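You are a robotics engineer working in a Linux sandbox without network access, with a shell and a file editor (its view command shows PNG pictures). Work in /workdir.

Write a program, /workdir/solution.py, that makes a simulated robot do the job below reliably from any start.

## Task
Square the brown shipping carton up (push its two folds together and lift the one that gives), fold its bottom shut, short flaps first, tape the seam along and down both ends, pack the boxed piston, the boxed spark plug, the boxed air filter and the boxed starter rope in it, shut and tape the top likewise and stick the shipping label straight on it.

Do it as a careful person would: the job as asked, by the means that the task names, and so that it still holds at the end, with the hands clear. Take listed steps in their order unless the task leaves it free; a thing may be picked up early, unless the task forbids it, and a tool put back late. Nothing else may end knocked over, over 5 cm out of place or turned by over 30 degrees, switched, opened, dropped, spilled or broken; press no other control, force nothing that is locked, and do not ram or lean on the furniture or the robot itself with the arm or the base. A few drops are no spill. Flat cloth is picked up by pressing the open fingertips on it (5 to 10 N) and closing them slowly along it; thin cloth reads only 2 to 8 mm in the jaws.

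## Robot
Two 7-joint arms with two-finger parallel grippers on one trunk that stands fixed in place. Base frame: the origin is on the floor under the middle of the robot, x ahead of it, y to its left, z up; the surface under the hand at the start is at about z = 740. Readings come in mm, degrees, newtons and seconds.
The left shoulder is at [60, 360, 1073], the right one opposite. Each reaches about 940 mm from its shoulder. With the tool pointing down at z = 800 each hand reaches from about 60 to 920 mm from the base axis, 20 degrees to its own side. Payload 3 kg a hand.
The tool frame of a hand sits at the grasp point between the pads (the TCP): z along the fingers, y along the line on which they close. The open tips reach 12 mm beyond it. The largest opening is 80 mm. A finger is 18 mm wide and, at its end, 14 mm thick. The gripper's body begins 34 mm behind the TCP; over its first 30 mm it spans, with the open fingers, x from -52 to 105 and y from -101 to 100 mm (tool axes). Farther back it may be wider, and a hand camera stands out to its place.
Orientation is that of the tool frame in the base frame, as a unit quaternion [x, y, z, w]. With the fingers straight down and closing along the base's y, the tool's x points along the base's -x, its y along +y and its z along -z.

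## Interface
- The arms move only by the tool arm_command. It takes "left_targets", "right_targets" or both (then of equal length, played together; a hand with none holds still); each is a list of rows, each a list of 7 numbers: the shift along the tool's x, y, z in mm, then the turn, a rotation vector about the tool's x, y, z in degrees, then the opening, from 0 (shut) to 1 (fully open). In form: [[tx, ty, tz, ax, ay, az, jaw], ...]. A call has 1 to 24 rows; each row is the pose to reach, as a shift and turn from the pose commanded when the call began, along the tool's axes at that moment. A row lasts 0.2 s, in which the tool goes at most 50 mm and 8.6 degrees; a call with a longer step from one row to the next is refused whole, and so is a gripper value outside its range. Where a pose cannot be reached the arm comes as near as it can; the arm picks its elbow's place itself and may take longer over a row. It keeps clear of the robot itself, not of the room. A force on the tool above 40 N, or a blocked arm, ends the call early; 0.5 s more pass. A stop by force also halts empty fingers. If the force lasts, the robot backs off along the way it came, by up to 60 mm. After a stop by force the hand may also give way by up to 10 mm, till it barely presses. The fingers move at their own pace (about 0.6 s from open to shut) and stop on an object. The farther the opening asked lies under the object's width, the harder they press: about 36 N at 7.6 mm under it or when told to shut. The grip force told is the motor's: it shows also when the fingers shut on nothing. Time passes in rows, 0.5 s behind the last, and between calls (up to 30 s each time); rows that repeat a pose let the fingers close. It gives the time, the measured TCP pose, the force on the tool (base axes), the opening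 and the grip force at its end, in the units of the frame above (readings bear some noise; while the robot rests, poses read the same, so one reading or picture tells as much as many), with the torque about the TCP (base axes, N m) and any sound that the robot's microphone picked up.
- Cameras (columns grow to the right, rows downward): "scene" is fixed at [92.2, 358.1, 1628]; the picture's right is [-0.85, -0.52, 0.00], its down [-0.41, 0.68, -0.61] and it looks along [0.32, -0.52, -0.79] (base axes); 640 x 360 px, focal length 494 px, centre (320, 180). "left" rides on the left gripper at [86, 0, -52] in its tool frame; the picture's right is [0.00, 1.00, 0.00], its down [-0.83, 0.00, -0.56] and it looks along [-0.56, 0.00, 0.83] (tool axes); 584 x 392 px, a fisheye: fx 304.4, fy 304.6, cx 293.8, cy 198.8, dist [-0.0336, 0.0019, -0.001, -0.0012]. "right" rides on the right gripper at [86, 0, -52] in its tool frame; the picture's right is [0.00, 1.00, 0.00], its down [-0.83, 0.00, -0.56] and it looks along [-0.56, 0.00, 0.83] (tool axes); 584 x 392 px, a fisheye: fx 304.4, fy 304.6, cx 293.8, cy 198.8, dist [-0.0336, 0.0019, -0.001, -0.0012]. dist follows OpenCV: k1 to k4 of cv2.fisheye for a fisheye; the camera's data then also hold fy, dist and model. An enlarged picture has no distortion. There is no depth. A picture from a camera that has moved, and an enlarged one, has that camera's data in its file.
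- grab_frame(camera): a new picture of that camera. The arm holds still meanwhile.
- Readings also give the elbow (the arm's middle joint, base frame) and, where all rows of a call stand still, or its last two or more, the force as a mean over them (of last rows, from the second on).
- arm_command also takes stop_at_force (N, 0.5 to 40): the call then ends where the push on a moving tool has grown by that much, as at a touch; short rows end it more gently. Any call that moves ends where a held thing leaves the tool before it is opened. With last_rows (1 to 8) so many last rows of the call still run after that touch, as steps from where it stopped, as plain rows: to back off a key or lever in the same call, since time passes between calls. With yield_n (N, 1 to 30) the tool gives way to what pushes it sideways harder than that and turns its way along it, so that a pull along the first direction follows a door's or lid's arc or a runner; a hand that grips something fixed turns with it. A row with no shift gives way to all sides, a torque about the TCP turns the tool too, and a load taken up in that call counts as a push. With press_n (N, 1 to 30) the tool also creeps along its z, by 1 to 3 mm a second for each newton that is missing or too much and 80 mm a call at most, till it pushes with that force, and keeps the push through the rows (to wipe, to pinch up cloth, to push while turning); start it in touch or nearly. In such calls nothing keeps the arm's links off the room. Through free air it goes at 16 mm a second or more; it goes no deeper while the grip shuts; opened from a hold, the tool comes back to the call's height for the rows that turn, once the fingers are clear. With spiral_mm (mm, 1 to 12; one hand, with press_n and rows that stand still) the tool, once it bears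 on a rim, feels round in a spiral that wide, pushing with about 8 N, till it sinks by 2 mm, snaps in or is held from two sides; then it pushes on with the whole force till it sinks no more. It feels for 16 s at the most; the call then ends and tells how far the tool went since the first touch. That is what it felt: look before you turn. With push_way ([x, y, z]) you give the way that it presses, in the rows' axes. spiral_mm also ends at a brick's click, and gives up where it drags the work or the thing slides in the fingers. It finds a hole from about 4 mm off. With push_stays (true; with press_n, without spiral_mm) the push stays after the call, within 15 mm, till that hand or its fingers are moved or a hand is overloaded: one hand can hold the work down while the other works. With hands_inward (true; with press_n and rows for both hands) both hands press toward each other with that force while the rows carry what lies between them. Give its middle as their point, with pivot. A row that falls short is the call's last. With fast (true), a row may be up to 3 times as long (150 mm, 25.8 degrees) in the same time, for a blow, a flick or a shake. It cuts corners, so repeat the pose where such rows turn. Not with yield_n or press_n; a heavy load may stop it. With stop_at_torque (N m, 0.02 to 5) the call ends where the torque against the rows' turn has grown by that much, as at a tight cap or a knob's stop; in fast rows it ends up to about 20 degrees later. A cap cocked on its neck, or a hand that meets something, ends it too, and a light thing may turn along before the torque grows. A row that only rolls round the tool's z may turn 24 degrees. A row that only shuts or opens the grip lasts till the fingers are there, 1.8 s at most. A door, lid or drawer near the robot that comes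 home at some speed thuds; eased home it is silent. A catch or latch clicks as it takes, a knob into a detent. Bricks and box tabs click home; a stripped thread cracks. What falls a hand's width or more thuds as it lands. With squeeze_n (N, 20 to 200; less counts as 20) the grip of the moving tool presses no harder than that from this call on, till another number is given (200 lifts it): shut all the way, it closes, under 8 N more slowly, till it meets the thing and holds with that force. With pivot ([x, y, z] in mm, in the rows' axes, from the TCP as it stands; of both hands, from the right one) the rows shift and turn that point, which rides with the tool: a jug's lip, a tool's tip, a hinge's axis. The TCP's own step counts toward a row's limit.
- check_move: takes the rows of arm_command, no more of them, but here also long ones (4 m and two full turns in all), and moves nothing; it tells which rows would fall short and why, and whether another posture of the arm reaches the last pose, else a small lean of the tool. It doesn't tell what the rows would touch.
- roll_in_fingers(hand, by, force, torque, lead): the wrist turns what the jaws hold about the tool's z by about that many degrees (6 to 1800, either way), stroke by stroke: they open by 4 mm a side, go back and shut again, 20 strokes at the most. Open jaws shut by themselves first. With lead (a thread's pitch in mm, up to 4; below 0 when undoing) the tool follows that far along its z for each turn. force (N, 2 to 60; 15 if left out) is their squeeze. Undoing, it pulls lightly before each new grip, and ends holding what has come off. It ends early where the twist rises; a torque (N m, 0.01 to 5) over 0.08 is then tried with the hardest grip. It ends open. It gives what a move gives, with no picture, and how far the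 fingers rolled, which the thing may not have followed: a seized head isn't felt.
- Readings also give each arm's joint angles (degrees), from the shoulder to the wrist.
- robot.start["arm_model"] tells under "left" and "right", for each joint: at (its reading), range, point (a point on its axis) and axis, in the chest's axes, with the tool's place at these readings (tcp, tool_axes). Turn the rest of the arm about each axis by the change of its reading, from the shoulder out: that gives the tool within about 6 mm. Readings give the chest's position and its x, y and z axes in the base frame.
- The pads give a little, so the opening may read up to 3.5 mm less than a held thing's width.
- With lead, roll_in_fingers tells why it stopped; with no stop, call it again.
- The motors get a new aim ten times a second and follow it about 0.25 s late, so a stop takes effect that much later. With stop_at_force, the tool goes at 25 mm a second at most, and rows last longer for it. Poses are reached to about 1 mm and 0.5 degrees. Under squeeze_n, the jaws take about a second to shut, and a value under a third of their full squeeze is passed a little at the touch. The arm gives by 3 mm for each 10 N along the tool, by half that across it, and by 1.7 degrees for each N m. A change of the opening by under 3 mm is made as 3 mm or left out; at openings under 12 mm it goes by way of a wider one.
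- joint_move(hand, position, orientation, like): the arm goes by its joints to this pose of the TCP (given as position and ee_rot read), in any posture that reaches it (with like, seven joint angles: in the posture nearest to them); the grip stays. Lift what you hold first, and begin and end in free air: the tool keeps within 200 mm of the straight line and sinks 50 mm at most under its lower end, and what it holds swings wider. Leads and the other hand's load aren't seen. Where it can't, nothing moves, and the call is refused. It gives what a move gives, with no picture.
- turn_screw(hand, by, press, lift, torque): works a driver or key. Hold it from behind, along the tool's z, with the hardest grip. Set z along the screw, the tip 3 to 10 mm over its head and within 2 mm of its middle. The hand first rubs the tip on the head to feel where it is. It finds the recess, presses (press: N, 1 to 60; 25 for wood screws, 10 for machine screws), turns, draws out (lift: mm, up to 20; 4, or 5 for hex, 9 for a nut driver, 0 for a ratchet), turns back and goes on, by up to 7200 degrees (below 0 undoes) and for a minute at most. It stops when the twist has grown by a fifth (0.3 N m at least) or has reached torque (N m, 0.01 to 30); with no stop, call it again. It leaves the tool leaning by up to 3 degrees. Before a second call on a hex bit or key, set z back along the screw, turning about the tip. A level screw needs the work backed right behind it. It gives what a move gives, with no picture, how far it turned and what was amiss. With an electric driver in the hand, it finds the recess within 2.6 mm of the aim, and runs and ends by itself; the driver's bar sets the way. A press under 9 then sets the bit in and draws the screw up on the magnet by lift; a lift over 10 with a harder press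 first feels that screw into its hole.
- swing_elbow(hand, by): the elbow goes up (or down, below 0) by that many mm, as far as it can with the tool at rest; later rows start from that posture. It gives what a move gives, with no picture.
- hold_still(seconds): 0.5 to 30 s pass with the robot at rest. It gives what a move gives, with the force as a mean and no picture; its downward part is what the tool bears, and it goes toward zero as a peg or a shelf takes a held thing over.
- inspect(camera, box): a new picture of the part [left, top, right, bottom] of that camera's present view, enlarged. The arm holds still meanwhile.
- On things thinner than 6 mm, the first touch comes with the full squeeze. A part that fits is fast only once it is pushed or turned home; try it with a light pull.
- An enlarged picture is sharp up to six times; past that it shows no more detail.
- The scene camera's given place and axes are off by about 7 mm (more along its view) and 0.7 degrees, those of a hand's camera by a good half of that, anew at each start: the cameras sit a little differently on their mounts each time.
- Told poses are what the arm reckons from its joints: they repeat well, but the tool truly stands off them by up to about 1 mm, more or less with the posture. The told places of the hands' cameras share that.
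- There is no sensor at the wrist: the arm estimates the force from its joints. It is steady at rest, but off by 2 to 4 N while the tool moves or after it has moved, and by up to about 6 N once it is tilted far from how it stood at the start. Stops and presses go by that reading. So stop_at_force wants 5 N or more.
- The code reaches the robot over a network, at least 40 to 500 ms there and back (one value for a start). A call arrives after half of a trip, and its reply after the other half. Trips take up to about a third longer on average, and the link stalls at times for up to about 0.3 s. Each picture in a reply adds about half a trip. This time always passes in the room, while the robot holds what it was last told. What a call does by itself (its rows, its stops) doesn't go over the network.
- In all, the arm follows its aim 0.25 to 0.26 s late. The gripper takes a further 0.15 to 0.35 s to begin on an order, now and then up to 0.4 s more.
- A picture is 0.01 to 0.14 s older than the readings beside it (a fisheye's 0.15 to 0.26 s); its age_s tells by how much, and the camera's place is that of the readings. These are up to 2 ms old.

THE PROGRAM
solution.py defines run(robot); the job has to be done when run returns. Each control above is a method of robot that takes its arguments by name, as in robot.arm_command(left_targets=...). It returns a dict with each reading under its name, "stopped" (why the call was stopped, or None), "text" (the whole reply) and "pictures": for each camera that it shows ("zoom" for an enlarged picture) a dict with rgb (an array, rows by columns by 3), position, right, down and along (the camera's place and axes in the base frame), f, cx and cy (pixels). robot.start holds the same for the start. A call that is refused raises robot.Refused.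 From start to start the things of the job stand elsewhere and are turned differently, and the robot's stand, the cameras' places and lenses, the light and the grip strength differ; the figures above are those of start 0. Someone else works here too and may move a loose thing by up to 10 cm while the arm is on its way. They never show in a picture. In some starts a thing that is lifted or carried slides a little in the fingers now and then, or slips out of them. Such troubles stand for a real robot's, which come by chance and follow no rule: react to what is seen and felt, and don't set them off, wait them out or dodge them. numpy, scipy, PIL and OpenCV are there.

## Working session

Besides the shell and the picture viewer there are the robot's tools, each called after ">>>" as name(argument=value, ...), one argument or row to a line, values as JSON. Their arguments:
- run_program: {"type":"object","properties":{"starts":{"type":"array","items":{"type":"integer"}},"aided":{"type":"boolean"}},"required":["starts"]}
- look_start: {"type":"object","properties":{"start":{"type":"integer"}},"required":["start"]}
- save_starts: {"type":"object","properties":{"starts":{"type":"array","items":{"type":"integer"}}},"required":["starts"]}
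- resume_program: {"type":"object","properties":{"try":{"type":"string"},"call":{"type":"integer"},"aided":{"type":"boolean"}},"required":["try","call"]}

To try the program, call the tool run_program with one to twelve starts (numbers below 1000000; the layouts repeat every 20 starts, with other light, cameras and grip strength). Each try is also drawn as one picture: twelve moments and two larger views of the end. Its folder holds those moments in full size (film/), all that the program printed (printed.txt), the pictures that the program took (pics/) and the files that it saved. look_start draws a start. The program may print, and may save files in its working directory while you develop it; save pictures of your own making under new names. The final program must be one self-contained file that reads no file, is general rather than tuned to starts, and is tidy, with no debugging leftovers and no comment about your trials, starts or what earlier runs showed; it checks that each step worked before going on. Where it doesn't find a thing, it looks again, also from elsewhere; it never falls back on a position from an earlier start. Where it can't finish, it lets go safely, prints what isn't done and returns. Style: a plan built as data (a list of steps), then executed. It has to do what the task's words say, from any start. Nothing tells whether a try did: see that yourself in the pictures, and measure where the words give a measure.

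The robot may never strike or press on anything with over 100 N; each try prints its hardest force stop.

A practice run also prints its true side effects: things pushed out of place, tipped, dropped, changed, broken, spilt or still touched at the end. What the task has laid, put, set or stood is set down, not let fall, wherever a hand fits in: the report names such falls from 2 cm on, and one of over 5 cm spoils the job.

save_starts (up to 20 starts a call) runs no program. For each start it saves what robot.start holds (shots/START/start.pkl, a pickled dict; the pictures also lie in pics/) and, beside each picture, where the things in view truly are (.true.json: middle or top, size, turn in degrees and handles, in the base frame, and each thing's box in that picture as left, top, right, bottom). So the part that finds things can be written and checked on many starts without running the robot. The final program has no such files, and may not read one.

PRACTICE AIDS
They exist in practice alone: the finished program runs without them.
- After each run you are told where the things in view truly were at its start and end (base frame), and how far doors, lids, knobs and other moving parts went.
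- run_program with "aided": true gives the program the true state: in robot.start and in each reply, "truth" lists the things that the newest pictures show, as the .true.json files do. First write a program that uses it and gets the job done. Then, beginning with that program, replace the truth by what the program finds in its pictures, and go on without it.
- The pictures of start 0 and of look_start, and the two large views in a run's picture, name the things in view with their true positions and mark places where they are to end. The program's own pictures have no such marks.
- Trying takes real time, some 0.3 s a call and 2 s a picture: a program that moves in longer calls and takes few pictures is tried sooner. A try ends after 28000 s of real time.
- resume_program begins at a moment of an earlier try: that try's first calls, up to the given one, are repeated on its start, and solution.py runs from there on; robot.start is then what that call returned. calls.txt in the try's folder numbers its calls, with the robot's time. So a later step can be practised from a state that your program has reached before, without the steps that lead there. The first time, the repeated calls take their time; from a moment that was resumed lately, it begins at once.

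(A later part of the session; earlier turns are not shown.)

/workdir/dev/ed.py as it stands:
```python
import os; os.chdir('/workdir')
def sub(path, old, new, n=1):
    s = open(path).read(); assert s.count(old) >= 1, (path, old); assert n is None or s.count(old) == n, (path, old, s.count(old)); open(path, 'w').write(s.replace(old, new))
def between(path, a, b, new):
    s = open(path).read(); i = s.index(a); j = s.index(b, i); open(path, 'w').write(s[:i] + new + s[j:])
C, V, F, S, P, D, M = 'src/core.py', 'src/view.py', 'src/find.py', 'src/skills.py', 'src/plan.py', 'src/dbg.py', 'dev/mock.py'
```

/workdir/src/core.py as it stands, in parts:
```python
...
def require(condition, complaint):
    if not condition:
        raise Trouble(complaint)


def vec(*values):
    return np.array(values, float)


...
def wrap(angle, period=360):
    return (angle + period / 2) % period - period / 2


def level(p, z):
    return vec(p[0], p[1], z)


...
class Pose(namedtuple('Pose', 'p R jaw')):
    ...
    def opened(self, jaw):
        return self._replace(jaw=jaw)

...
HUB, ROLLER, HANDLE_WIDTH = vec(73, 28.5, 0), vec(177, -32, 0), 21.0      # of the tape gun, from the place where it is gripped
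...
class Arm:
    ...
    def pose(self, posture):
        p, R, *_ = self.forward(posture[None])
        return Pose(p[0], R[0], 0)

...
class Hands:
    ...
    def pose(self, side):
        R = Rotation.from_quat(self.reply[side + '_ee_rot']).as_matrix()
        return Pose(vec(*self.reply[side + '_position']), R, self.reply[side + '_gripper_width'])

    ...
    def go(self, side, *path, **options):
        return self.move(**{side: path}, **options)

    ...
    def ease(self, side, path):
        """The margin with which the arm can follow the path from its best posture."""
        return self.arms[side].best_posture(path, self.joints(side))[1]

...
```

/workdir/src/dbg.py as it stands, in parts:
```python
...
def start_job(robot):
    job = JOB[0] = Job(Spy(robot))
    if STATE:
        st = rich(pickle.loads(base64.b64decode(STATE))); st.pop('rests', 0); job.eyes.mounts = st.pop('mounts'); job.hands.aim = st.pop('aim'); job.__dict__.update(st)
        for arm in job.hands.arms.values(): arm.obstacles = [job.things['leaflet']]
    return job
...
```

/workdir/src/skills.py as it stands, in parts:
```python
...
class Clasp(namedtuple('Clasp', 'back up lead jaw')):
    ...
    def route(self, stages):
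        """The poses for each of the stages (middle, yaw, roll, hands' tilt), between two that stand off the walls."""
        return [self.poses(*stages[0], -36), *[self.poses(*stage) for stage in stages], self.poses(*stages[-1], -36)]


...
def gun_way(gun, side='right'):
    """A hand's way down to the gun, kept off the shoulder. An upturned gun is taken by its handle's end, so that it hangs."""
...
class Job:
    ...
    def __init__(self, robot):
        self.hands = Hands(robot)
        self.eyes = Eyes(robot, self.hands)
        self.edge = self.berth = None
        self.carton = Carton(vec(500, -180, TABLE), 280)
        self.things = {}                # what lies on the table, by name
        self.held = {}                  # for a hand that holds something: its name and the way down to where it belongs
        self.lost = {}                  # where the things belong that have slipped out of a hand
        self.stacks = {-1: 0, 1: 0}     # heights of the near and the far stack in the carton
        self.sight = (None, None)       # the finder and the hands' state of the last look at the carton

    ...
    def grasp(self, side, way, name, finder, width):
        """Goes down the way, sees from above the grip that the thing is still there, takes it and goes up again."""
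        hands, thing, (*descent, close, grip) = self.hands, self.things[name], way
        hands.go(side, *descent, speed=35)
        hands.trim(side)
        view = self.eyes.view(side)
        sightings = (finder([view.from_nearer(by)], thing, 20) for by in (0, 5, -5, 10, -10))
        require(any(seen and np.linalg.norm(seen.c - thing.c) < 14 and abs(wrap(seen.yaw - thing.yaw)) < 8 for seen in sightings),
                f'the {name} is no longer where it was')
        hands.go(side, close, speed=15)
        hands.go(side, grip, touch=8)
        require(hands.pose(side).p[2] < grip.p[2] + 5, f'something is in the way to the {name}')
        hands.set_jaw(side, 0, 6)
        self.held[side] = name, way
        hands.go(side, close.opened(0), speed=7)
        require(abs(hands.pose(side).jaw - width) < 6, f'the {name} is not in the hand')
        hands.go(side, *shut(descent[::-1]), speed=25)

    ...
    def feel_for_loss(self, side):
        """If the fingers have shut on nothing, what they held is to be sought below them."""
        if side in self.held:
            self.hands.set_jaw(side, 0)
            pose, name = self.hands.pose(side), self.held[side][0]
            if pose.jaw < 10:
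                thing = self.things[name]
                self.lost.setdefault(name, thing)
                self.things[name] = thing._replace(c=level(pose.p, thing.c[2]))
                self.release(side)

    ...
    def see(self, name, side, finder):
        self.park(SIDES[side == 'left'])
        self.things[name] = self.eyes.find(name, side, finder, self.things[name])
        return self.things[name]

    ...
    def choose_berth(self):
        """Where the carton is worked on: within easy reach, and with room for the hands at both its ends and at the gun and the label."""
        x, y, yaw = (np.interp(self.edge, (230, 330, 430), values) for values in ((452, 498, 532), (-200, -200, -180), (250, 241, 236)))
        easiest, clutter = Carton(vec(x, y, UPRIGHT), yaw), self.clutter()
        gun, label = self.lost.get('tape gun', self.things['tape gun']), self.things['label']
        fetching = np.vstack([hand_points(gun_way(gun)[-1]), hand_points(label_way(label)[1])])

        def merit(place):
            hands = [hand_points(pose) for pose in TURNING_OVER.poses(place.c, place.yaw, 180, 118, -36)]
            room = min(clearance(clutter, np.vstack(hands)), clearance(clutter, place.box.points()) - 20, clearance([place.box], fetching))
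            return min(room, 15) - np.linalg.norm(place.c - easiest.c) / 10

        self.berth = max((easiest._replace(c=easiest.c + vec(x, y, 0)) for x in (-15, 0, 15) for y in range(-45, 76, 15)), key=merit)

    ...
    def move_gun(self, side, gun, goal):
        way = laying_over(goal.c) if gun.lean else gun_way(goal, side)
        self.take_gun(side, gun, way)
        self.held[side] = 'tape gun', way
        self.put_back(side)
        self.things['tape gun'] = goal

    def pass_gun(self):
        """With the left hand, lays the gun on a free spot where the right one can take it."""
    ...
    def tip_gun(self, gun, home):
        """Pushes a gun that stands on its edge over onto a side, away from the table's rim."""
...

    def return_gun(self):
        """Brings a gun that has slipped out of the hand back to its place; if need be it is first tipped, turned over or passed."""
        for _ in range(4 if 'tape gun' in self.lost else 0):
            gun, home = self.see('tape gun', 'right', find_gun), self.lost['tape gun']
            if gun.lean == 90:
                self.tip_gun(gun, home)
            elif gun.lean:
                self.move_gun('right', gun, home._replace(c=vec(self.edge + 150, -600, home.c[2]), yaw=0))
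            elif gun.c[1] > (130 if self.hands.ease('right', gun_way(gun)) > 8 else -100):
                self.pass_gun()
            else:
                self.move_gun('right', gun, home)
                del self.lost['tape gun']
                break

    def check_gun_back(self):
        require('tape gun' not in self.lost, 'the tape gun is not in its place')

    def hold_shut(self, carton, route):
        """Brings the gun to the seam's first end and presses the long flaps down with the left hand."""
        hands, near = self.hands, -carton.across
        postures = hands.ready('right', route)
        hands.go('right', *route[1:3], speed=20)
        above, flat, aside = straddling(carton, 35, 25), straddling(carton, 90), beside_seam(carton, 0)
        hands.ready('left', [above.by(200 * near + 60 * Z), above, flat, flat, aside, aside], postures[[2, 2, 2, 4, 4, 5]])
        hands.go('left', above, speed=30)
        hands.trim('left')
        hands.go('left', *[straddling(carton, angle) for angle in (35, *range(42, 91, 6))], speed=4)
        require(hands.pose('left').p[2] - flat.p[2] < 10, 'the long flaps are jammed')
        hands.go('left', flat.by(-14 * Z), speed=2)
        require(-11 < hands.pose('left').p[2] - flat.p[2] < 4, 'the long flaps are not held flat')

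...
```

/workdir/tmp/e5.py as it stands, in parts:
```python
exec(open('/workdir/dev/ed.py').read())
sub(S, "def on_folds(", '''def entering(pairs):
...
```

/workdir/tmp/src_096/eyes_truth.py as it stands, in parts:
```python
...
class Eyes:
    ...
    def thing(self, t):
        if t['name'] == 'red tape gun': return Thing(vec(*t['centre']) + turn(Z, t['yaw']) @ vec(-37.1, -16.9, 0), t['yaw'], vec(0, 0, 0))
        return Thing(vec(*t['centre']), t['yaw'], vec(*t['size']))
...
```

```bash
cd /workdir; python3 - <<'E'
exec(open('/workdir/dev/ed.py').read())
sub(S, "        self.lost = {}                  # where the things belong that have slipped out of a hand", "        self.homes = {}                 # where the things lay that have been picked up")
sub(S, """                self.lost.setdefault(name, thing)
                self.things[name] = thing._replace(c=level(pose.p, thing.c[2]))
""", """                self.things[name] = thing._replace(c=level(pose.p, thing.c[2]))
""")
sub(S, """        self.held[side] = name, way
        hands.go(side, close.opened(0), speed=7)
""", """        self.held[side] = name, way
        self.homes.setdefault(name, thing)
        hands.go(side, close.opened(0), speed=7)
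""")
sub(S, "self.lost.get('tape gun'", "self.homes.get('tape gun'")
between(S, "    def return_gun(self):", "    def hold_shut(self", '''    def return_gun(self):
        """Sees that the gun lies where it was taken from; if not, it is tipped, turned over or passed as needed, and brought there."""
        for _ in range(5 if 'tape gun' in self.homes else 0):
            gun, home = self.see('tape gun', 'right', find_gun), self.homes['tape gun']
            if gun.lean == 90:
                self.tip_gun(gun, home)
            elif gun.lean:
                self.move_gun('right', gun, home._replace(c=vec(self.edge + 150, -600, home.c[2]), yaw=0))
            elif np.linalg.norm(gun.c - home.c) < 22 and abs(wrap(gun.yaw - home.yaw)) < 12:
                del self.homes['tape gun']
                break
            elif gun.c[1] > (130 if self.hands.ease('right', gun_way(gun)) > 8 else -100):
                self.pass_gun()
            else:
                self.move_gun('right', gun, home)

    def check_gun_back(self):
        require('tape gun' not in self.homes, 'the tape gun is not in its place')

''')
sub(S, """        hands.go('right', *route[1:3], speed=20)
""", """        hands.go('right', *route[1:3], speed=20)
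        require(hands.pose('right').jaw < HANDLE_WIDTH + 3, 'the tape gun has slid in the hand')
""")
sub(D, "st.pop('rests', 0);", "st.pop('rests', 0); st.pop('lost', 0);")
E
grep -h "hold_shut+4" runs/09[36]*/log.txt | grep -o " w[0-9.]* " | sort | uniq -c; awk '/^== 1 /,/^== 2 /' runs/096_start806/log.txt | cut -c1-230; sed -n 354,427p src/skills.py
```

```text
     14  w21.8 
     18  w21.9 
     15  w22.0 
      1  w34.6 
== 1 square the carton up [40s] #26 real 50
  . #27 ready+24 | qr [9,13,10,79,8,114,22]
   v09 tube .36,1.00/.26,.98/.22,.75 [ 562.4 -153.3] 349.7  skew -88 [] |  1s
  . #31 ready+24 | qr [0,2,17,108,0,71,-154]
  . #32 ready+24 | ql [19,2,32,108,-1,71,41]
   > #33 left hand out of reach, approached as far as the arm can: row 3 (row 3: the arm would meet the other arm; short by 16.0 mm and 0.0 degrees)
  . #33 approach+5 | l z1053 d[0. 0. 0.] F[-1.2  0.8  0.1] w35.9 | r z1038 d[0. 0. 0.] F[-0.8 -0.7  0.6] w35.8 | ql [95,11,-48,111,10,62,34] | qr [0,11,17,110,-4,60,-151]
   @ ['square_up', 'make_room', 'approach', 'both', 'move', 'move']
PRINT Trying to square the carton up: out of reach.
  . #34 back_off+4 | l z1064 d[-0.1 -0.3  0.4] F[-0.1  0.7 -0.4] w55.9 | r z1038 d[ 0.  -0.2 -0.2] F[-0.8 -0.7  0.4] w35.8 | ql [97,7,-47,114,6,62,37]
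  . #35 back_off+5 | l z1083 d[-0.  -0.8  0. ] F[-0.8  0.5 -0.8] w55.9 | r z1038 d[ 0.  -0.2 -0.1] F[-0.9 -0.7  0.4] w35.8 | ql [97,6,-47,112,5,65,38]
  . #36 withdraw+1 | r z1038 d[-0.1 -0.2 -0.1] F[-0.9 -0.5  0.4] w35.8 | ql [97,2,-46,108,2,70,40]
  . #37 back_off+4 | r z1048 d[ 0.  -0.3  0.2] F[-0.9 -0.9 -1. ] w55.8 | qr [0,10,17,110,-3,61,-151]
  . #38 back_off+5 | r z1068 d[-0.7 -0.1  0. ] F[-0.1 -0.5  0.2] w55.8 | qr [0,9,17,108,-3,64,-152]
  . #39 withdraw+1 | qr [0,2,17,108,0,71,-153]
   jm left [-13. -35.  19. 142.  11.  72.  -1.] like [-14. -35.  20.]
  . #41 ready+24 | ql [-13,-35,19,142,11,72,-1]
  . #43 ready+24 | qr [-33,-28,8,138,4,70,-27]
  . #44 ready+24 | qr [-13,15,37,79,3,113,26]
   v10 tube .36,1.00/.26,.98/.21,.76 [ 562.6 -153.3] 349.5  skew -88 [] |  1s
   @ ['check_square', 'require']
PRINT Trying to square the carton up: the carton does not stay square.
  . #47 ready+24 | qr [-34,-28,9,138,4,70,-27]
  . #48 ready+24 | qr [-13,16,38,78,2,114,26]
   v11 tube .36,1.00/.26,.98/.21,.76 [ 562.4 -153.3] 349.9  skew -88 [] |  1s
  . #52 ready+24 | qr [-35,3,52,108,-2,70,-152]
   jm left [ 41.   2.   9. 108.  -0.  71.  41.] like [50.  2.  0.]
  . #54 ready+24 | ql [41,2,9,108,0,70,40]
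  . #55 approach+5 | l z822 d[-0.1  0.2 -0.8] F[-1.  -0.1 -1.7] w36.5 | r z822 d[ 0.7  0.2 -0.4] F[-0.3  1.  -0.5] w36.4 | ql [43,36,8,106,-7,38,45] | qr [-14,45,34,99,-33,46,-134]
  . #56 make_room+13 | l z793 d[-0.2 -0.4  0.2] F[-0.2  0.6 -0.8] w36.5 | r z792 d[ 0.7 -0.   0.1] F[ 0.4 -0.2  0.7] w36.4 | ql [44,40,7,105,-8,36,45] | qr [-13,48,32,98,-35,44,-133]
  . #57 make_room+14 | l z768 d[-0.2 -0.2 -0.4] F[-0.4  0.4 -0.4] w36.5 | r z769 d[ 1.2 -0.5  0.2] F[0.7 1.  0.4] w36.4 | ql [44,43,7,104,-8,34,45] | qr [-12,51,30,97,-36,42,-133]
  . #58 make_room+15 | l z764 d[ 0.  -0.7  6.7] F[-3.9  2.2 12.2] w36.6 | r z765 d[ 1.7 -0.   8. ] F[-2.8 -1.5 16.2] w36.4 | ql [44,43,6,104,-8,33,46] | qr [-11,52,30,97,-36,42,-133]
  . #60 make_room+17 | l z765 d[ 2.2 -1.7  7.5] F[ 1.1 -0.1 11.4] w36.3 | r z765 d[ 5.3 -0.9  7.4] F[ 6.4 -2.5 16.7] w35.2 | ql [21,50,22,96,-26,39,-38] | qr [-11,29,14,134,-21,18,-64]
  . #61 make_room+18 | l z772 d[ 0.5  0.2 -0.4] F[ 1.5  0.3 -1.2] w36.5 | r z772 d[ 0.9 -0.5 -0.2] F[ 0.8  1.6 -0.4] w36.4 | ql [21,48,22,96,-26,40,-38] | qr [-11,27,14,136,-21,19,-64]
  . #62 withdraw+1 | ql [7,2,34,108,-1,70,-53] | qr [-18,-12,23,122,5,69,-84]
  . #63 ready+24 | ql [-13,-35,19,142,11,73,-1]
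  . #64 ready+24 | qr [-12,16,35,78,3,114,25]
   MOVED boxed piston [421.  69. 768.] [433.0, 90.0, 768.0] -15.0 0
   v12 tube .35,.99/.21,.98/.14,.75 [ 565.  -167.2] 266.5  skew -88 [] |  1s
  . #67 ready+24 | qr [-23,-12,20,123,4,69,-92]
   jm left [ 53.   2. -23. 107.   1.  71. -64.] like [ 66.   2. -36.]
  . #69 ready+24 | ql [53,2,-23,108,1,71,-64]
  . #70 approach+5 | l z816 d[-0.5 -0.1 -0. ] F[ 0.5 -0.4 -0.6] w36.6 | r z819 d[ 0.4 -0.6 -0.1] F[ 0.9 -0.5  0.8] w36.2 | ql [45,32,-15,116,20,33,-78] | qr [-17,20,14,136,-36,29,-58]
  . #71 square_up+10 | l z786 d[-0.5 -0.2  0.5] F[-0.1 -0.4 -0.1] w36.6 | r z789 d[ 1.  -0.2 -0.2] F[ 1.  -0.1  0.4] w36.2 | ql [44,36,-13,115,21,30,-78] | qr [-15,24,11,135,-40,26,-55]
  . #72 square_up+11 | l z768 d[ 0.1 -0.1  0.3] F[-0.2  0.1  0.2] w36.6 | r z770 d[ 1.3 -0.6 -0.4] F[ 0.8 -0.5  1.1] w36.2 | ql [44,38,-13,114,23,29,-80] | qr [-16,27,11,133,-44,25,-52]
  . #73 square_up+12 | l z755 d[-0.1 -0.8 -0.4] F[ 0.8  0.  -0.4] w36.6 | r z758 d[ 1.  -0.3 -0.4] F[0.8 0.3 1.9] w36.2 | ql [44,40,-13,114,23,28,-80] | qr [-15,29,10,133,-45,24,-50]
  . #74 square_up+13 | l z756 d[ 2.8 10.1  0.1] F[ 1.9 22.2  2.1] w36.6 | r z759 d[  0.8 -10.1  -0.2] F[ -1.4 -23.6   1.8] w36.2 | ql [45,41,-13,112,22,29,-78] | qr [-14,29,10,132,-45,25,-49]
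  . #75 square_up+14 | l z756 d[ 2.8 10.2 -0. ] F[ 1.6 23.   2. ] w36.6 | r z773 d[  0.5 -10.1  -0.7] F[ -1.2 -22.4  -1.4] w36.2 | ql [45,41,-13,112,22,29,-78] | qr [-14,27,12,133,-43,26,-50]
  . #77 square_up+16 | l z757 d[ 0.6  1.7 -0.7] F[-0.2  7.4 -2.2] w36.6 | r z926 d[ 1.  -1.3  5.7] F[-4.4 -6.8 18.4] w36.4 | ql [20,49,21,104,50,19,-108] | qr [-1,14,17,127,-51,70,-39]
  . #78 square_up+17 | l z778 d[ 0.2 -0.5  0.2] F[ 0.7  1.  -0.2] w36.6 | r z923 d[1.6 0.  3. ] F[-2.4 -2.4 10.9] w36.2 | ql [18,44,21,107,50,20,-107]
  . #79 withdraw+1 | r z923 d[1.6 0.  2.9] F[-2.5 -2.1 11. ] w36.2 | ql [31,2,4,108,0,70,-58]
  . #80 ready+24 | r z923 d[ 1.2 -0.6  2.9] F[-1.4 -2.5  9.8] w36.1 | ql [12,-33,-3,142,-1,71,10]
  . #81 square_up+20 | r z884 d[0.5 0.5 0.1] F[-1.3 -2.2  5.7] w36.2 | qr [7,26,20,117,-48,76,-31]
  . #82 square_up+21 | r z873 d[0. 0. 0.] F[-1.5 -1.1  5.9] w36.2 | qr [8,28,20,115,-48,76,-29]
  . #83 square_up+22 | r z922 d[ 0.3 -0.  -1.2] F[-1.5  0.3  0.1] w36.2 | qr [2,16,18,124,-49,72,-37]
  . #84 square_up+23 | r z958 d[ 0.7  1.1 -0.9] F[-0.9 -0.2 -0.3] w36.2 | qr [0,11,17,126,-48,73,-42]
  . #85 square_up+24 | r z988 d[-0.1  0.9 -0.2] F[ 0.6  0.3 -1.3] w36.2 | qr [-2,5,15,128,-49,72,-47]
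  . #86 withdraw+1 | qr [-2,-11,7,122,1,69,-82]
  . #87 ready+24 | qr [4,15,12,76,5,117,18]
   v13 tube .09,.89/.28,.75/.46,.95 [ 558.2 -234.4] 266.6  skew -12 [] | lw=77 rw=77 1s
== 2 stand the carton bottom up [204s] #89 real 213
    def room_for_squaring(self, flat):
        """The nearest place for the flat carton where the hands fit beside both folds."""
        clutter = self.clutter()
        points = np.vstack([thing.points() for thing in clutter])
        points = points[points[:, 2] < TABLE + 140]
        paths = zip(*squeezing(Carton(np.zeros(3), 0, -88))[1])
        hands = np.vstack([hand_points(pose) for path in paths for a, b in zip(path, path[1:]) for pose in [a, *a.toward(b, 2)][:2]])
        hands = np.unique(hands[hands[:, 2] < TABLE + FEEDER[2] + 10].round(), axis=0)
        untouched = min(5, flat.distances(points).min())

        def merit(goal):
            room = clearance(clutter, level(goal.c, 0) + hands @ goal.axes.T)
            way = [Thing(flat.c + k * (goal.c - flat.c), flat.yaw + k * (goal.yaw - flat.yaw), flat.size) for k in (.25, .5, .75, 1)]
            rubbing = max(untouched - min(step.distances(points).min() for step in way), self.edge + 90 - goal.c[0], 0)
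            moved = np.linalg.norm(goal.c - flat.c) + 2 * abs(goal.yaw - flat.yaw)
            cramped = max(0, abs(goal.yaw - SQUARE_YAW) - (goal.c[0] - 320) / 20) + max(0, abs(goal.c[0] - 530) - 90) / 4
            return min(room, 14) + 2 * min(room, 7) - 2 * rubbing - .04 * moved - 2 * (moved > 0) - 2 * cramped

        return max((Thing(flat.c + vec(x, y, 0), yaw, flat.size) for x in range(-90, 76, 15) for y in range(-75, 76, 15)
                    for yaw in (flat.yaw, *(SQUARE_YAW + np.arange(-12, 13, 6)))), key=merit)

    def make_room(self):
        """Slides the flat carton under the fingertips to where it can be squared."""
        hands, tube = self.hands, self.see_carton(find_tube)
        flat = Thing(level(tube.c, TABLE + 5), tube.yaw, vec(LENGTH + WIDTH, WALL + 2 * FLAP, 10))
        goal = self.room_for_squaring(flat)
        if tube.skew > -80 or np.allclose([*goal.c, goal.yaw], [*flat.c, flat.yaw]):
            return

        def pair(k, height):
            c, along = flat.c + k * (goal.c - flat.c), heading(flat.yaw + k * (goal.yaw - flat.yaw))
            return [Pose(level(c + off * along, TABLE + height + TIP), tool_axes(-Z, np.sign(off) * along), 36) for off in (-95, 135)]

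        self.approach([pair(k, 10) for k in (0, .5, 1)])
        hands.both(pair(0, 40), speed=20)
        hands.both(pair(0, 16), speed=8)
        hands.both(pair(0, 5), speed=2)
        self.carton = tube._replace(c=goal.c, yaw=goal.yaw)
        hands.both(*[pair(k, 5) for k in np.linspace(.2, 1, 5)], speed=6, spin=2)
        hands.both(pair(1, 20), speed=5)
        self.withdraw(*SIDES)

    def square_up(self):
        """Squeezes the folds together, lifts the one that gives and bends the tube past square, so that it stays."""
        self.make_room()
        hands, tube = self.hands, self.see_carton(find_tube)
        along, (pair, (wide, *rising)) = tube.along, squeezing(tube)

        def leaning(*angles, press=0):
            return [pair(angle, 135, 0, 0, 46, press)[1] for angle in angles]

        self.approach([wide, *rising])
        hands.both([pose.by(30 * Z) for pose in wide], speed=15)
        hands.both([pose.by(12 * Z) for pose in wide], speed=6)
        hands.both(wide, speed=4)
        hands.both(rising[0], speed=3)
        hands.both(rising[1], speed=2)
        self.carton = tube._replace(c=tube.c + 45 * along)
        hands.both(*rising[2:], speed=5, spin=2)
        hands.shift('left', -20 * along + 20 * Z, speed=5)
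        self.withdraw('left')
        self.park('left')
        hands.go('right', *leaning(100, 110, 120, 128, press=6), speed=6)
        hands.go('right', *leaning(138, press=6), touch=10)
        hands.go('right', *leaning(125, 112, 100), speed=8)
        hands.shift('right', 25 * along + 35 * Z, speed=6)
        hands.shift('right', 40 * along + 30 * Z, speed=15)
        self.withdraw('right')

    def check_square(self):
        require(abs(self.see_carton(find_tube).skew) < 20, 'the carton does not stay square')

    # ------------------------------------------------------------ carrying the carton
```

```bash
cd /workdir; (dev/mall > tmp/mall.txt 2>&1 &) ; cat src/view.py; sed -n 1,60p src/find.py; sed -n 200,300p src/find.py
```

```text
# ---------------------------------------------------------------- pictures

SHARP, SOFT, WIDE = range(3)           # how far an edge's trace is spread
CAMERA_AT = vec(86, 0, -52)
CAMERA_AXES = np.column_stack([Y, vec(-.827, 0, -.562), vec(-.562, 0, .827)])


def looking(eye, target, down):
    """The hand's pose that puts its camera at eye, looking at target."""
    z = unit(target - eye)
    y = unit(down - z * (down @ z))
    R = np.column_stack([np.cross(y, z), y, z]) @ CAMERA_AXES.T
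    return Pose(eye - R @ CAMERA_AT, R, 80)


def blurred(image, sigma):
    return cv2.GaussianBlur(image, (0, 0), sigma, borderType=cv2.BORDER_CONSTANT)


def sample(image, u, v):
    values = cv2.remap(image, u.reshape(-1, u.shape[-1]), v.reshape(-1, v.shape[-1]), cv2.INTER_LINEAR)
    return values.reshape(u.shape + image.shape[2:])


def floor_plan(x, y, z, step):
    """Points of a level plane as an image: rows along x, columns along y."""
    return np.dstack(np.broadcast_arrays(np.arange(*x, step)[:, None], np.arange(*y, step), z))


class View:
    """A hand camera's picture. `mount` is a small turn that corrects the camera's told axes.

    `tone` holds brightness, redness and blueness against the table's wood; `edges` the edges' strength and direction.
    """

    def __init__(self, picture, mount, jaw=80):
        self.picture, self.p = picture, vec(*picture['position'])
        self.R = self.axes(mount)
        red, green, blue = np.moveaxis(np.log(picture['rgb'].astype(np.float32) + 12), 2, 0)
        self.colour = np.dstack([(red + green + blue) / 3, red - green, blue - green])
        gap = max(0, 1.4 * jaw - 22)
        half = np.array([(228, 4), (284, 100), (284, 320), (221, 320), (gap + 76, 260), (gap, 260), (gap, 362)])
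        clear_of_fingers = np.vstack([half, half[::-1] * (-1, 1)]) + (picture['cx'], 0)
        self.usable = cv2.fillPoly(np.zeros_like(red), [np.int32(clear_of_fingers)], 1)
        tone = blurred(self.colour, 1)
        wood = tone[(self.usable > 0) & (tone[..., 0] > 4.4) & (abs(tone[..., 2] + .35) < .25)]
        require(len(wood), 'a camera does not show the table')
        wood = wood[abs(wood[:, 2] - np.percentile(wood[:, 2], 35, method='nearest')) < .08]
        self.tone = tone - np.median(wood[wood[:, 1] <= np.percentile(wood[:, 1], 40)], 0)
        smooth = blurred(self.colour * np.float32([1, 3, 1.5]), 1.2)
        du, dv = (cv2.Sobel(smooth, -1, *order, scale=1 / 8) for order in ((1, 0), (0, 1)))
        steep = np.sqrt((du * du + dv * dv).sum(2))
        edges = np.dstack([(du * du - dv * dv).sum(2), 2 * (du * dv).sum(2)]) * (self.usable / (steep + 1e-6) / (steep + .04))[..., None]
        self.edges = [blurred(edges, .8), blurred(edges, 2.7), blurred(edges, 1.5) + blurred(edges, 5)]

    def axes(self, mount):
        told = np.column_stack([self.picture[name] for name in ('right', 'down', 'along')])
        return told @ Rotation.from_rotvec(mount, degrees=True).as_matrix()

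    def from_nearer(self, by):
        """The same picture, taken as if the camera sat that much farther ahead on its mount."""
        view = copy(self)
        view.p = self.p + by * self.R[:, 2]
        return view

    def pixels(self, points):
        picture = self.picture
        x, y, z = np.moveaxis(np.float32((points - self.p) @ self.R), -1, 0)
        r = np.hypot(x, y) + 1e-6
        angle = np.arctan2(r, z)
        k = angle / r * np.polyval(np.float32([*picture['dist'][::-1], 1]), angle * angle)
        return np.float32(picture['cx'] + picture['f'] * k * x), np.float32(picture['cy'] + picture['fy'] * k * y)

    def at(self, image, points):
        return sample(image, *self.pixels(points))

    def support(self, points, steps, spread):
        """How clearly the picture has an edge at each point, running along its step."""
        (u, v), (u2, v2) = self.pixels(points), self.pixels(points + steps)
        du, dv = u2 - u, v2 - v
        edges = sample(self.edges[spread], u, v)
        return (edges[..., 0] * (dv * dv - du * du) - 2 * edges[..., 1] * du * dv) / (du * du + dv * dv + 1e-6)

    def sees(self, points, panels):
        """Whether the panels leave the points in sight, for each hypothesis."""
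        corner, a, b = np.moveaxis(np.float32(panels), 2, 0)
        normal = np.cross(a, b)
        into = np.linalg.inv(np.stack([a, b, normal / np.linalg.norm(normal, axis=-1, keepdims=True)], -1))
        eye = into @ (np.float32(self.p) - corner)[..., None]
        local = into @ np.float32(points).transpose(0, 2, 1)[:, None] - into @ corner[..., None]
        depth = local[:, :, 2]
        way = depth / (depth - eye[:, :, 2] + 1e-3)
        u, v = (local[:, :, k] + (eye[:, :, k] - local[:, :, k]) * way for k in (0, 1))
        return ~((depth * np.sign(eye[:, :, 2]) < -1.5) & (abs(u - .5) < .5) & (abs(v - .5) < .5)).any(1)


def calibrate(views):
    """The correction of a camera's mount that makes its rays to the same marks meet."""
    plan = floor_plan((150, 950), (views[0].p[1] - 400, views[0].p[1] + 400), TABLE + 20, 1.25)
    found, pairs = [], []
    for view in views:
        grey = np.clip(view.at(view.colour[..., 0], plan) * 110 - 380, 0, 255).astype(np.uint8)
        usable = cv2.erode(view.at(view.usable, plan).astype(np.uint8), np.ones((15, 15)))
        marks, looks = cv2.SIFT_create(1500, contrastThreshold=.01).detectAndCompute(grey, usable)
        if len(marks) < 20:
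            raise Trouble('a camera shows too little')
        found.append((view, plan[0, 0] + 1.25 * np.array([(mark.pt[1] - .25, mark.pt[0] - .25, 0) for mark in marks]), looks))
    for (view, spots, looks), (other, other_spots, other_looks) in combinations(found, 2):
        unlike = cdist(looks, other_looks) + 1e3 * (cdist(spots, other_spots) > 70)
        best, second = np.sort(unlike, 1)[:, :2].T
        sure = (best < .7 * second) & (best < 250)
        pairs.append(((view, spots[sure]), (other, other_spots[unlike.argmin(1)[sure]])))

    def misses(mount):
        gaps = [mount / .4]
        for pair in pairs:
            rays = [(spots - view.p) @ view.R @ view.axes(mount).T for view, spots in pair]
            slopes = [ray[:, :2] / ray[:, 2:] for ray in rays]
            hits = [view.p[:2] + slope * (TABLE + 20 - view.p[2]) for (view, _), slope in zip(pair, slopes)]
            gap, drift = hits[0] - hits[1], slopes[0] - slopes[1]
            height = -(gap * drift).sum(1, keepdims=True) / ((drift * drift).sum(1, keepdims=True) + .02 ** 2)
            gaps.append(np.c_[gap + height * drift, .02 * height].ravel())
        return np.concatenate(gaps)

    rough = least_squares(misses, np.zeros(3), loss='soft_l1', f_scale=.7).x
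    return least_squares(misses, rough, loss='cauchy', f_scale=.7).x


# ---------------------------------------------------------------- paints: how much a pixel looks like a material

def ramp(values, low, high):
    return np.clip((values - low) / (high - low), 0, 1)


def tint(view):
    """The colour as a complex number, 0 for white."""
    return view.tone[..., 1] + .11 + 1j * (view.tone[..., 2] - .255)


def hued(hue, least):
    def paint(view):
        colour = tint(view) * np.exp(-1j * np.radians(hue))
        return ramp(colour.real - 2.5 * abs(colour.imag), least, least + .12)
    return paint


def wooden(view):
    return ramp(view.tone[..., 0], -.5, -.3) * ramp(view.tone[..., 2], .16, .1)


def not_wooden(view):
    return ramp(np.hypot(view.tone[..., 1], view.tone[..., 2]), .1, .2)


def brown(view):
    return ramp(view.tone[..., 1], .025, .055) * ramp(view.tone[..., 2], .12, .06)


def white(view):
    return ramp(view.tone[..., 0], .08, .24) * ramp(abs(tint(view)), .16, .1)


def shaded(view):
    return ramp(view.tone[..., 0], -.28, -.38)


def grey(view):
    return ramp(view.tone[..., 0], -.35, -.2) * ramp(abs(tint(view)), .15, .1)


def dark(view):
    return ramp(view.tone[..., 0], -.1, -.3) * ramp(abs(tint(view) - .06j), .2, .13)


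def showing(views, paint):
    """A function that tells how strongly the views show this paint at given points."""
    images = [np.float32(np.dstack([paint(view) * view.usable, view.usable])) for view in views]

    def at(points):
        total = sum(view.at(image, points) for view, image in zip(views, images))
        return total[..., 0] / np.maximum(total[..., 1], 1)
    return at


def densest(views, region, z, *paints):
    """The point of a level region where these paints (paint, radius) gather most."""
    plan = floor_plan(*region, z, 4)
    heat = np.prod([blurred(showing(views, paint)(plan), radius / 4) for paint, radius in paints], 0)
    return plan.reshape(-1, 3)[heat.argmax()]


# ---------------------------------------------------------------- shapes
# A shape is an array (hypothesis, part, vector, xyz); its parts are panels [corner, side, side] or lines [start, step].

def placed(parts, x, y, yaw):
    flat = (parts[..., 0] + 1j * parts[..., 1]) * np.exp(1j * np.radians(yaw))[:, None, None]
    flat[:, :, 0] += (x + 1j * y)[:, None]
    return np.stack(np.broadcast_arrays(flat.real, flat.imag, parts[..., 2]), -1)


def borders(panels):
    corner, a, b = np.moveaxis(panels, 2, 0)
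    return np.stack([np.concatenate([corner, corner + b, corner, corner + a], 1), np.concatenate([a, a, b, b], 1)], 2)


def tube_shape(x, y, yaw, skew):
    """The carton lying on a long wall: square at a skew of 0, flat at -88."""
    rise = WIDTH * (cos(skew)[:, None] * Z - sin(skew)[:, None] * X)
    run = LENGTH * X + 0 * rise
    corner, panels = (TABLE + BOARD + 1) * Z - (run + rise * X) / 2, []
    for side, half in ((rise, WALL / 2 - 3), (run, WALL / 2), (-rise, WALL / 2 - 3)):
        way = side / np.linalg.norm(side, axis=1, keepdims=True)
        face = corner + BOARD * np.cross(way, Y)
        panels.append(np.broadcast_arrays(face - half * Y, side, 2 * half * Y))
        panels += [np.broadcast_arrays(face + 2 * way + k * half * Y, side - 4 * way, k * FLAP * Y) for k in (-1, 1)]
        corner = corner + side
    return placed(np.transpose(panels, (2, 0, 1, 3)), x, y, yaw)


def carton_shape(z, x, y, yaw, skew, *flaps):
    """The standing carton with its walls' middle at z; flaps for which no angle is given stand up."""
    across = cos(skew)[:, None] * Y - sin(skew)[:, None] * X
    along, panels = X + 0 * across, []
    walls = [(k * along, LENGTH, WIDTH * across, z + WALL / 2 - 4) for k in (1, -1)] + [(k * across, WIDTH, LENGTH * along, z + WALL / 2) for k in (-1, 1)]
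    for (outward, span, side, hinge), angle in zip_longest(walls, flaps):
        middle, top = outward * span / 2 + hinge * Z, FLAP if angle is None else 0
        panels.append(np.broadcast_arrays(middle + outward * BOARD / 2 - side * .505 + top * Z, side * 1.01, (TABLE + BOARD - hinge - top) * Z))
        if angle is not None:
            s, c = sin(angle + 0 * x)[:, None], cos(angle + 0 * x)[:, None]
            panels.append(np.broadcast_arrays(middle + (outward * c + Z * s) * BOARD * (1 + s) / 2 - side * .49, side * .98, FLAP * (Z * c - outward * s)))
    return placed(np.transpose(panels, (2, 0, 1, 3)), x, y, yaw)


def box_shape(box, x, y, yaw):
    """A box's top and sides; of a sheet only its face."""
    a, b, c = (turn(X, box.lean) * box.size).T
    top = box.c[2] * Z + (c - a - b) / 2
    panels = [[top, a, b], [top, a, -c], [top, b, -c], [top + b, a, -c], [top + a, b, -c]]
    return placed(np.array([part for part in panels if min(np.linalg.norm(part[1:], axis=1)) > 5][:5 if box.size.min() > 5 else 1]), x, y, yaw)


def gun_shape(lean, x, y, yaw):
    """The outline of the tape gun's handle, its rims and, if it is upside down, its plate; x and y give the place to grip."""
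    handle = borders(np.array([[[vec(-115, -HANDLE_WIDTH / 2, TABLE + 39), 128 * X, HANDLE_WIDTH * Y]]]))[0, [0, 1, 0, 1, 0, 1, 2, 3]]
    rims = [[level(HUB, TABLE + 55) + radius * heading(angle), radius * (heading(angle + 20) - heading(angle))]
            for radius in (37.5, 54.5) for angle in (range(20, 160, 20) if lean else range(0, 360, 20))]
    corners = [level(corner, TABLE + 55) for corner in ((150, 3), (107, 39), (0, 39), (0, -17), (148, -31))]
    plate = [[a, b - a] for a, b in zip(corners, corners[1:])] * 3 if lean else []
    return placed(np.array([*handle, *rims, *plate]) * (1, cos(lean), 1), x, y, yaw)


def edge_match(views, shape, spread):
    """How well the views bear out each hypothesis' edges."""
    solid, k = shape.shape[2] == 3, np.linspace(.1, .9, 5)
    starts, steps = np.moveaxis(borders(shape) if solid else shape, 2, 0)
    points = (starts[:, :, None] + steps[:, :, None] * k[:, None]).reshape(len(shape), -1, 3)
    total = seen = 0
    for view in views:
        weights = view.at(view.usable, points) * (view.sees(points, shape) if solid else 1)
        total += (view.support(points, np.repeat(steps, len(k), 1) / 50, spread) * weights).sum(1)
        seen += weights.sum(1)
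    return total / (seen + points.shape[1] / 10)


def paint_match(shown, panels):
    """How much of each hypothesis' panels has the paint that is shown."""
    corner, a, b = np.moveaxis(panels[:, :, :, None], 2, 0)
    u, v = grid((.12, .88, 3), (.12, .88, 3)).T[..., None]
    return shown((corner + u * a + v * b).reshape(len(panels), -1, 3)).mean(1)


def best_of(score, middle, span, trials, rounds):
    """The values within middle +- span that score best."""
    crowd = middle + span * np.random.default_rng(0).uniform(-1, 1, (trials // 100, 100, len(span)))
    scores = np.concatenate([score(*batch.T) for batch in crowd])
    crowd = np.vstack([middle, np.vstack(crowd)[np.argsort(-scores)[:12 * len(span)]]])
    return differential_evolution(lambda values: -score(*values), np.c_[middle - span, middle + span], init=crowd, maxiter=rounds, seed=0,
                                  strategy='randtobest1bin', recombination=.9, tol=1e-3, polish=False, vectorized=True, updating='deferred').x


Fit = namedtuple('Fit', 'score edges paint values')


def fit(views, shape, middle, span, paint=None, spread=SHARP):
    """The values (x, y, yaw, ...) within middle +- span for which the shape best matches the views."""
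    shown, span = paint and showing(views, paint), vec(*span)

    def painted(form):
        return paint_match(shown, form) if paint else np.ones(len(form))

    def score(spread, *values):
        form = shape(*values)
        return edge_match(views, form, spread) + painted(form) / 2

    rough = best_of(partial(score, WIDE), vec(*middle), span, 3000, 10 * len(span))
    fine = best_of(partial(score, spread), rough, np.minimum(span, 5), 200, 8 * len(span))
    form = shape(*fine[:, None])
    return Fit(score(spread, *fine[:, None])[0], edge_match(views, form, spread)[0], painted(form)[0], fine)


# ---------------------------------------------------------------- finding things
# A finder takes views, a guess and how far from it to search; it returns the thing, or None if it is not sure.

def around(guess, reach):
    return [(middle - reach, middle + reach) for middle in guess.c[:2]]


def moved_to(thing, values):
    return thing._replace(c=vec(*values[:2], thing.c[2]), yaw=values[2])


def find_tube(views, guess, reach):
    """The carton before it is stood up: flat, or raised and lying on a long wall."""
    if reach > 60:
        guess = guess._replace(c=densest(views, around(guess, reach + 250), TABLE + 10, (brown, 90)))
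    best = max(fit(views, tube_shape, [*guess.c[:2], guess.yaw, skew], [min(reach, 70)] * 2 + [reach / 3, span], brown)
               for skew, span in ((-88, .1), (-45, 23), (0, 22)))
    x, y, yaw, skew = best.values
    return Carton(vec(x, y, TABLE + BOARD + WIDTH / 2 * cos(skew)), yaw, skew) if best.edges > .2 and best.paint > .8 else None


def find_carton(views, guess, reach):
    """The standing carton; the last of the guess' folded flaps may be at any angle."""
    def attempt(middles, spans):
        return fit(views, partial(carton_shape, guess.c[2]), [*guess.c[:2], guess.yaw, 0, *middles], [reach, reach, 4 + reach / 5, 8, *spans], brown, SOFT)

    earlier = guess.flaps[:-1]
    options = [attempt(earlier, [12] * len(earlier))]
    if guess.flaps:
        options.append(attempt([*earlier, 62], [12] * len(earlier) + [52]))
    best = max(options)
    return moved_to(guess, best.values)._replace(skew=best.values[3], flaps=tuple(best.values[4:])) if best.edges > .2 and best.paint > .7 else None


def find_shut_carton(views, guess, reach):
    best = fit(views, lambda *values: carton_shape(guess.c[2], *values, 90, 90, 90, 90), [*guess.c[:2], guess.yaw, 0], [reach, reach, 4 + reach / 5, 5], brown, SOFT)
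    return moved_to(guess, best.values)._replace(skew=best.values[3]) if best.edges > .13 and best.paint > .7 else None


def find_folded_carton(views, guess, reach):
    """The carton with all upper flaps folded, whether the long ones have sprung back or not."""
    return find_carton(views, guess, reach) or find_shut_carton(views, guess, reach)


def find_standing_gun(views, guess, reach):
    """The roll of a tape gun that stands on its edge, turned the way the gun points."""
    region, orange = around(guess, reach + 100), hued(298, .6)
    handle, roll = densest(views, region, TABLE + 30, (hued(354, .2), 40)), densest(views, region, TABLE + 85, (orange, 25))
    solid = showing(views, orange)(roll + grid((-18, 18, 7), (-18, 18, 7), (0, 0, 1))).mean() > .7
    return Thing(roll, yaw_of(roll - handle), guess.size, 90) if solid and 100 < np.linalg.norm(roll - handle) < 180 else None


def find_gun(views, guess, reach):
    """The tape gun, lying on either side or standing on its edge."""
    hub = densest(views, around(guess, reach + 100), TABLE + 55, (hued(354, .2), 25), (hued(300, .3), 40))
    handle, red, options = grid((-107, 3, 12), (-4, 4, 2), (-16, -16, 1)), showing(views, hued(354, .2)), [guess]
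    for lean, offset in ((0, HUB), (180, HUB + 22 * Y)):
        guns = [Thing(hub - turn(Z, yaw) @ (offset * (1, cos(lean), 1)), yaw, guess.size, lean) for yaw in range(-180, 180, 4)]
        options.append(max(guns, key=lambda gun: red(gun.c + handle @ turn(Z, gun.yaw).T).mean()))
    fits = [(fit(views, partial(gun_shape, gun.lean), [*gun.c[:2], gun.yaw], [20, 20, 8]), gun) for gun in options]
```

```bash
cd /workdir; sed -n 428,463p src/skills.py; sed -n 524,595p src/skills.py
```

```text
    def transport(self, clasp, stages):
        """Clasps the carton by its end walls, carries it through the stages and lets go."""
        hands, (wide, *pairs, free) = self.hands, clasp.route(stages)
        self.approach([wide, *pairs, free])
        hands.both(wide, speed=15)
        unloaded = hands.force('left') - hands.force('right')
        hands.both(pairs[0], speed=4)
        require((unloaded - hands.force('left') + hands.force('right')) @ heading(stages[0][1]) > 10, 'the carton is not between the hands')
        try:
            hands.both(*pairs[1:-1], speed=14, spin=5)
        except Trouble:
            hands.both([hands.aim[side].at(TABLE + 35) for side in SIDES], touch=8)
            raise
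        self.carton = Carton(*stages[-1][:2])
        hands.both(pairs[-1], speed=4)
        hands.both(free, speed=6)
        self.withdraw(*SIDES)

    def stand_up(self):
        """Stands the tube on its top flaps at the berth."""
        self.choose_berth()
        tube, goal, yaw = self.see_carton(find_tube), level(self.berth.c, ON_FLAPS), self.berth.yaw
        self.transport(STANDING_UP, [(tube.c + lift * Z, tube.yaw, 0, 45) for lift in (0, 70)] + [
            (goal + lift * Z, yaw, roll, tilt) for lift, roll, tilt in ((55, 25, 55), (55, 60, 70), (35, 90, 82), (10, 90, 82), (-1, 90, 82))])

    def turn_upright(self):
        """Rolls the carton over, onto its taped bottom."""
        self.choose_berth()
        carton, goal, yaw = self.see_carton(find_shut_carton, ON_FLAPS), self.berth.c, self.berth.yaw
        if gapes(self.eyes.views['right'], carton):
            self.carton = Carton(level(carton.c, UPRIGHT), carton.yaw)
            return
        self.transport(TURNING_OVER, [(carton.c + lift * Z, carton.yaw, 0, 47) for lift in (0, 40)]
                       + [(level(goal, ON_FLAPS + 55), yaw, roll, 55 + roll / 3) for roll in range(0, 181, 30)]
                       + [(goal + lift * Z, yaw, 180, 118) for lift in (10, -1)])

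    def see_boxes(self, name):
        """Looks at this box and its neighbours; returns what is around it."""
        self.see(name, 'left', partial(find_box, name))
        for other in BOXES.keys() & self.things.keys() - {name}:
            self.things[other] = find_box(other, [self.eyes.views['left']], self.things[other], 20) or self.things[other]
        return [*self.clutter(but=name), self.carton.box]

    def draw_clear(self, name, obstacles):
        """Drags a box under the shut fingertips to where the hand has room to take it."""
        hands, box = self.hands, self.things[name]

        def merit(way):
            goal = box._replace(c=box.c + way)
            free = min(clearance(obstacles, box.points() + k * way) for k in (.3, .6, 1))
            best = max((grip.merit for grip in grips(goal, obstacles)), default=-9)
            return best - max(0, 8 - free, self.edge + 60 - goal.c[0]) - np.linalg.norm(way) / 25

        way = max((length * heading(yaw) for length in (25, 45, 70) for yaw in range(0, 360, 30)), key=merit)
        top = self.easiest(drags(box, way, obstacles)).pose
        hands.ready('left', [*way_down(top), top.by(way)])
        hands.go('left', top.by(120 * Z), top.by(15 * Z), speed=30)
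        require(hands.go('left', top.by(-8 * Z), speed=2.5, touch=6), f'the fingers missed the {name}')
        self.things[name] = box._replace(c=box.c + way)
        hands.shift('left', way - 2 * Z, speed=5)
        hands.shift('left', 25 * Z, speed=8)
        self.lift('left')

    def easiest(self, options):
        """The grip with most merit, less what the left arm lacks in ease for it."""
        best = Grip(-np.inf, None, 0, 0)
        for grip in sorted(options, key=lambda grip: -grip.merit):
            if grip.merit > best.merit:
                ease = self.hands.ease('left', way_down(grip.pose))
                best = max(best, grip._replace(merit=grip.merit - max(0, 8 - ease)), key=lambda grip: grip.merit)
        require(best.pose, 'there is no room for the hand')
        return best

    def pack(self, name):
        """Sets a box on the lower of two stacks in the carton's middle, where the short flaps pass them."""
        hands, carton = self.hands, self.berthed(find_carton, UPRIGHT)
        obstacles = self.see_boxes(name)
        for _ in range(3):
            if not any(grips(self.things[name], obstacles)):
                self.draw_clear(name, obstacles)
                obstacles = self.see_boxes(name)
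        side = min(self.stacks, key=self.stacks.get)
        floor = Pose(level(carton.c + 28 * side * carton.across, TABLE + BOARD + self.stacks[side]), tool_axes(-Z, -side * carton.across), 0)
        _, grip, width, hang = self.easiest(grip._replace(merit=grip.merit - grip.pose.gap(floor)[1] / 200)
                                            for grip in grips(self.things[name], obstacles))
        way, place = way_down(grip), floor.by(hang * Z)
        hands.ready('left', way)
        self.grasp('left', way, name, partial(find_box, name), width)
        hands.ready('left', [place.at(CARRY), place])
        hands.go('left', place.by(175 * Z), speed=20)
        hands.trim('left')
        hands.go('left', place.by(110 * Z), speed=8)
        hands.go('left', place.by(35 * Z), speed=12)
        hands.go('left', place.at(max(place.p[2] - 3, TABLE + 35)), touch=6)
        require(abs(hands.pose('left').jaw - width) < 6, f'the {name} is no longer in the hand')
        hands.set_jaw('left', width + 18)
        self.release('left')
        self.stacks[side] += self.things.pop(name).size[2]
        hands.shift('left', 30 * Z, speed=8)
        hands.go('left', hands.aim['left'].at(CARRY), speed=20)
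        self.lift('left')

    def check_packed(self, name):
        """Sees the box in the carton, unless the hand has felt it come to rest there."""
        carton = self.see_carton(find_carton, UPRIGHT)
        require(name not in self.things or shows_inside(self.eyes.views['right'], carton, name), f'the {name} is not in the carton')
        self.things.pop(name, None)
```

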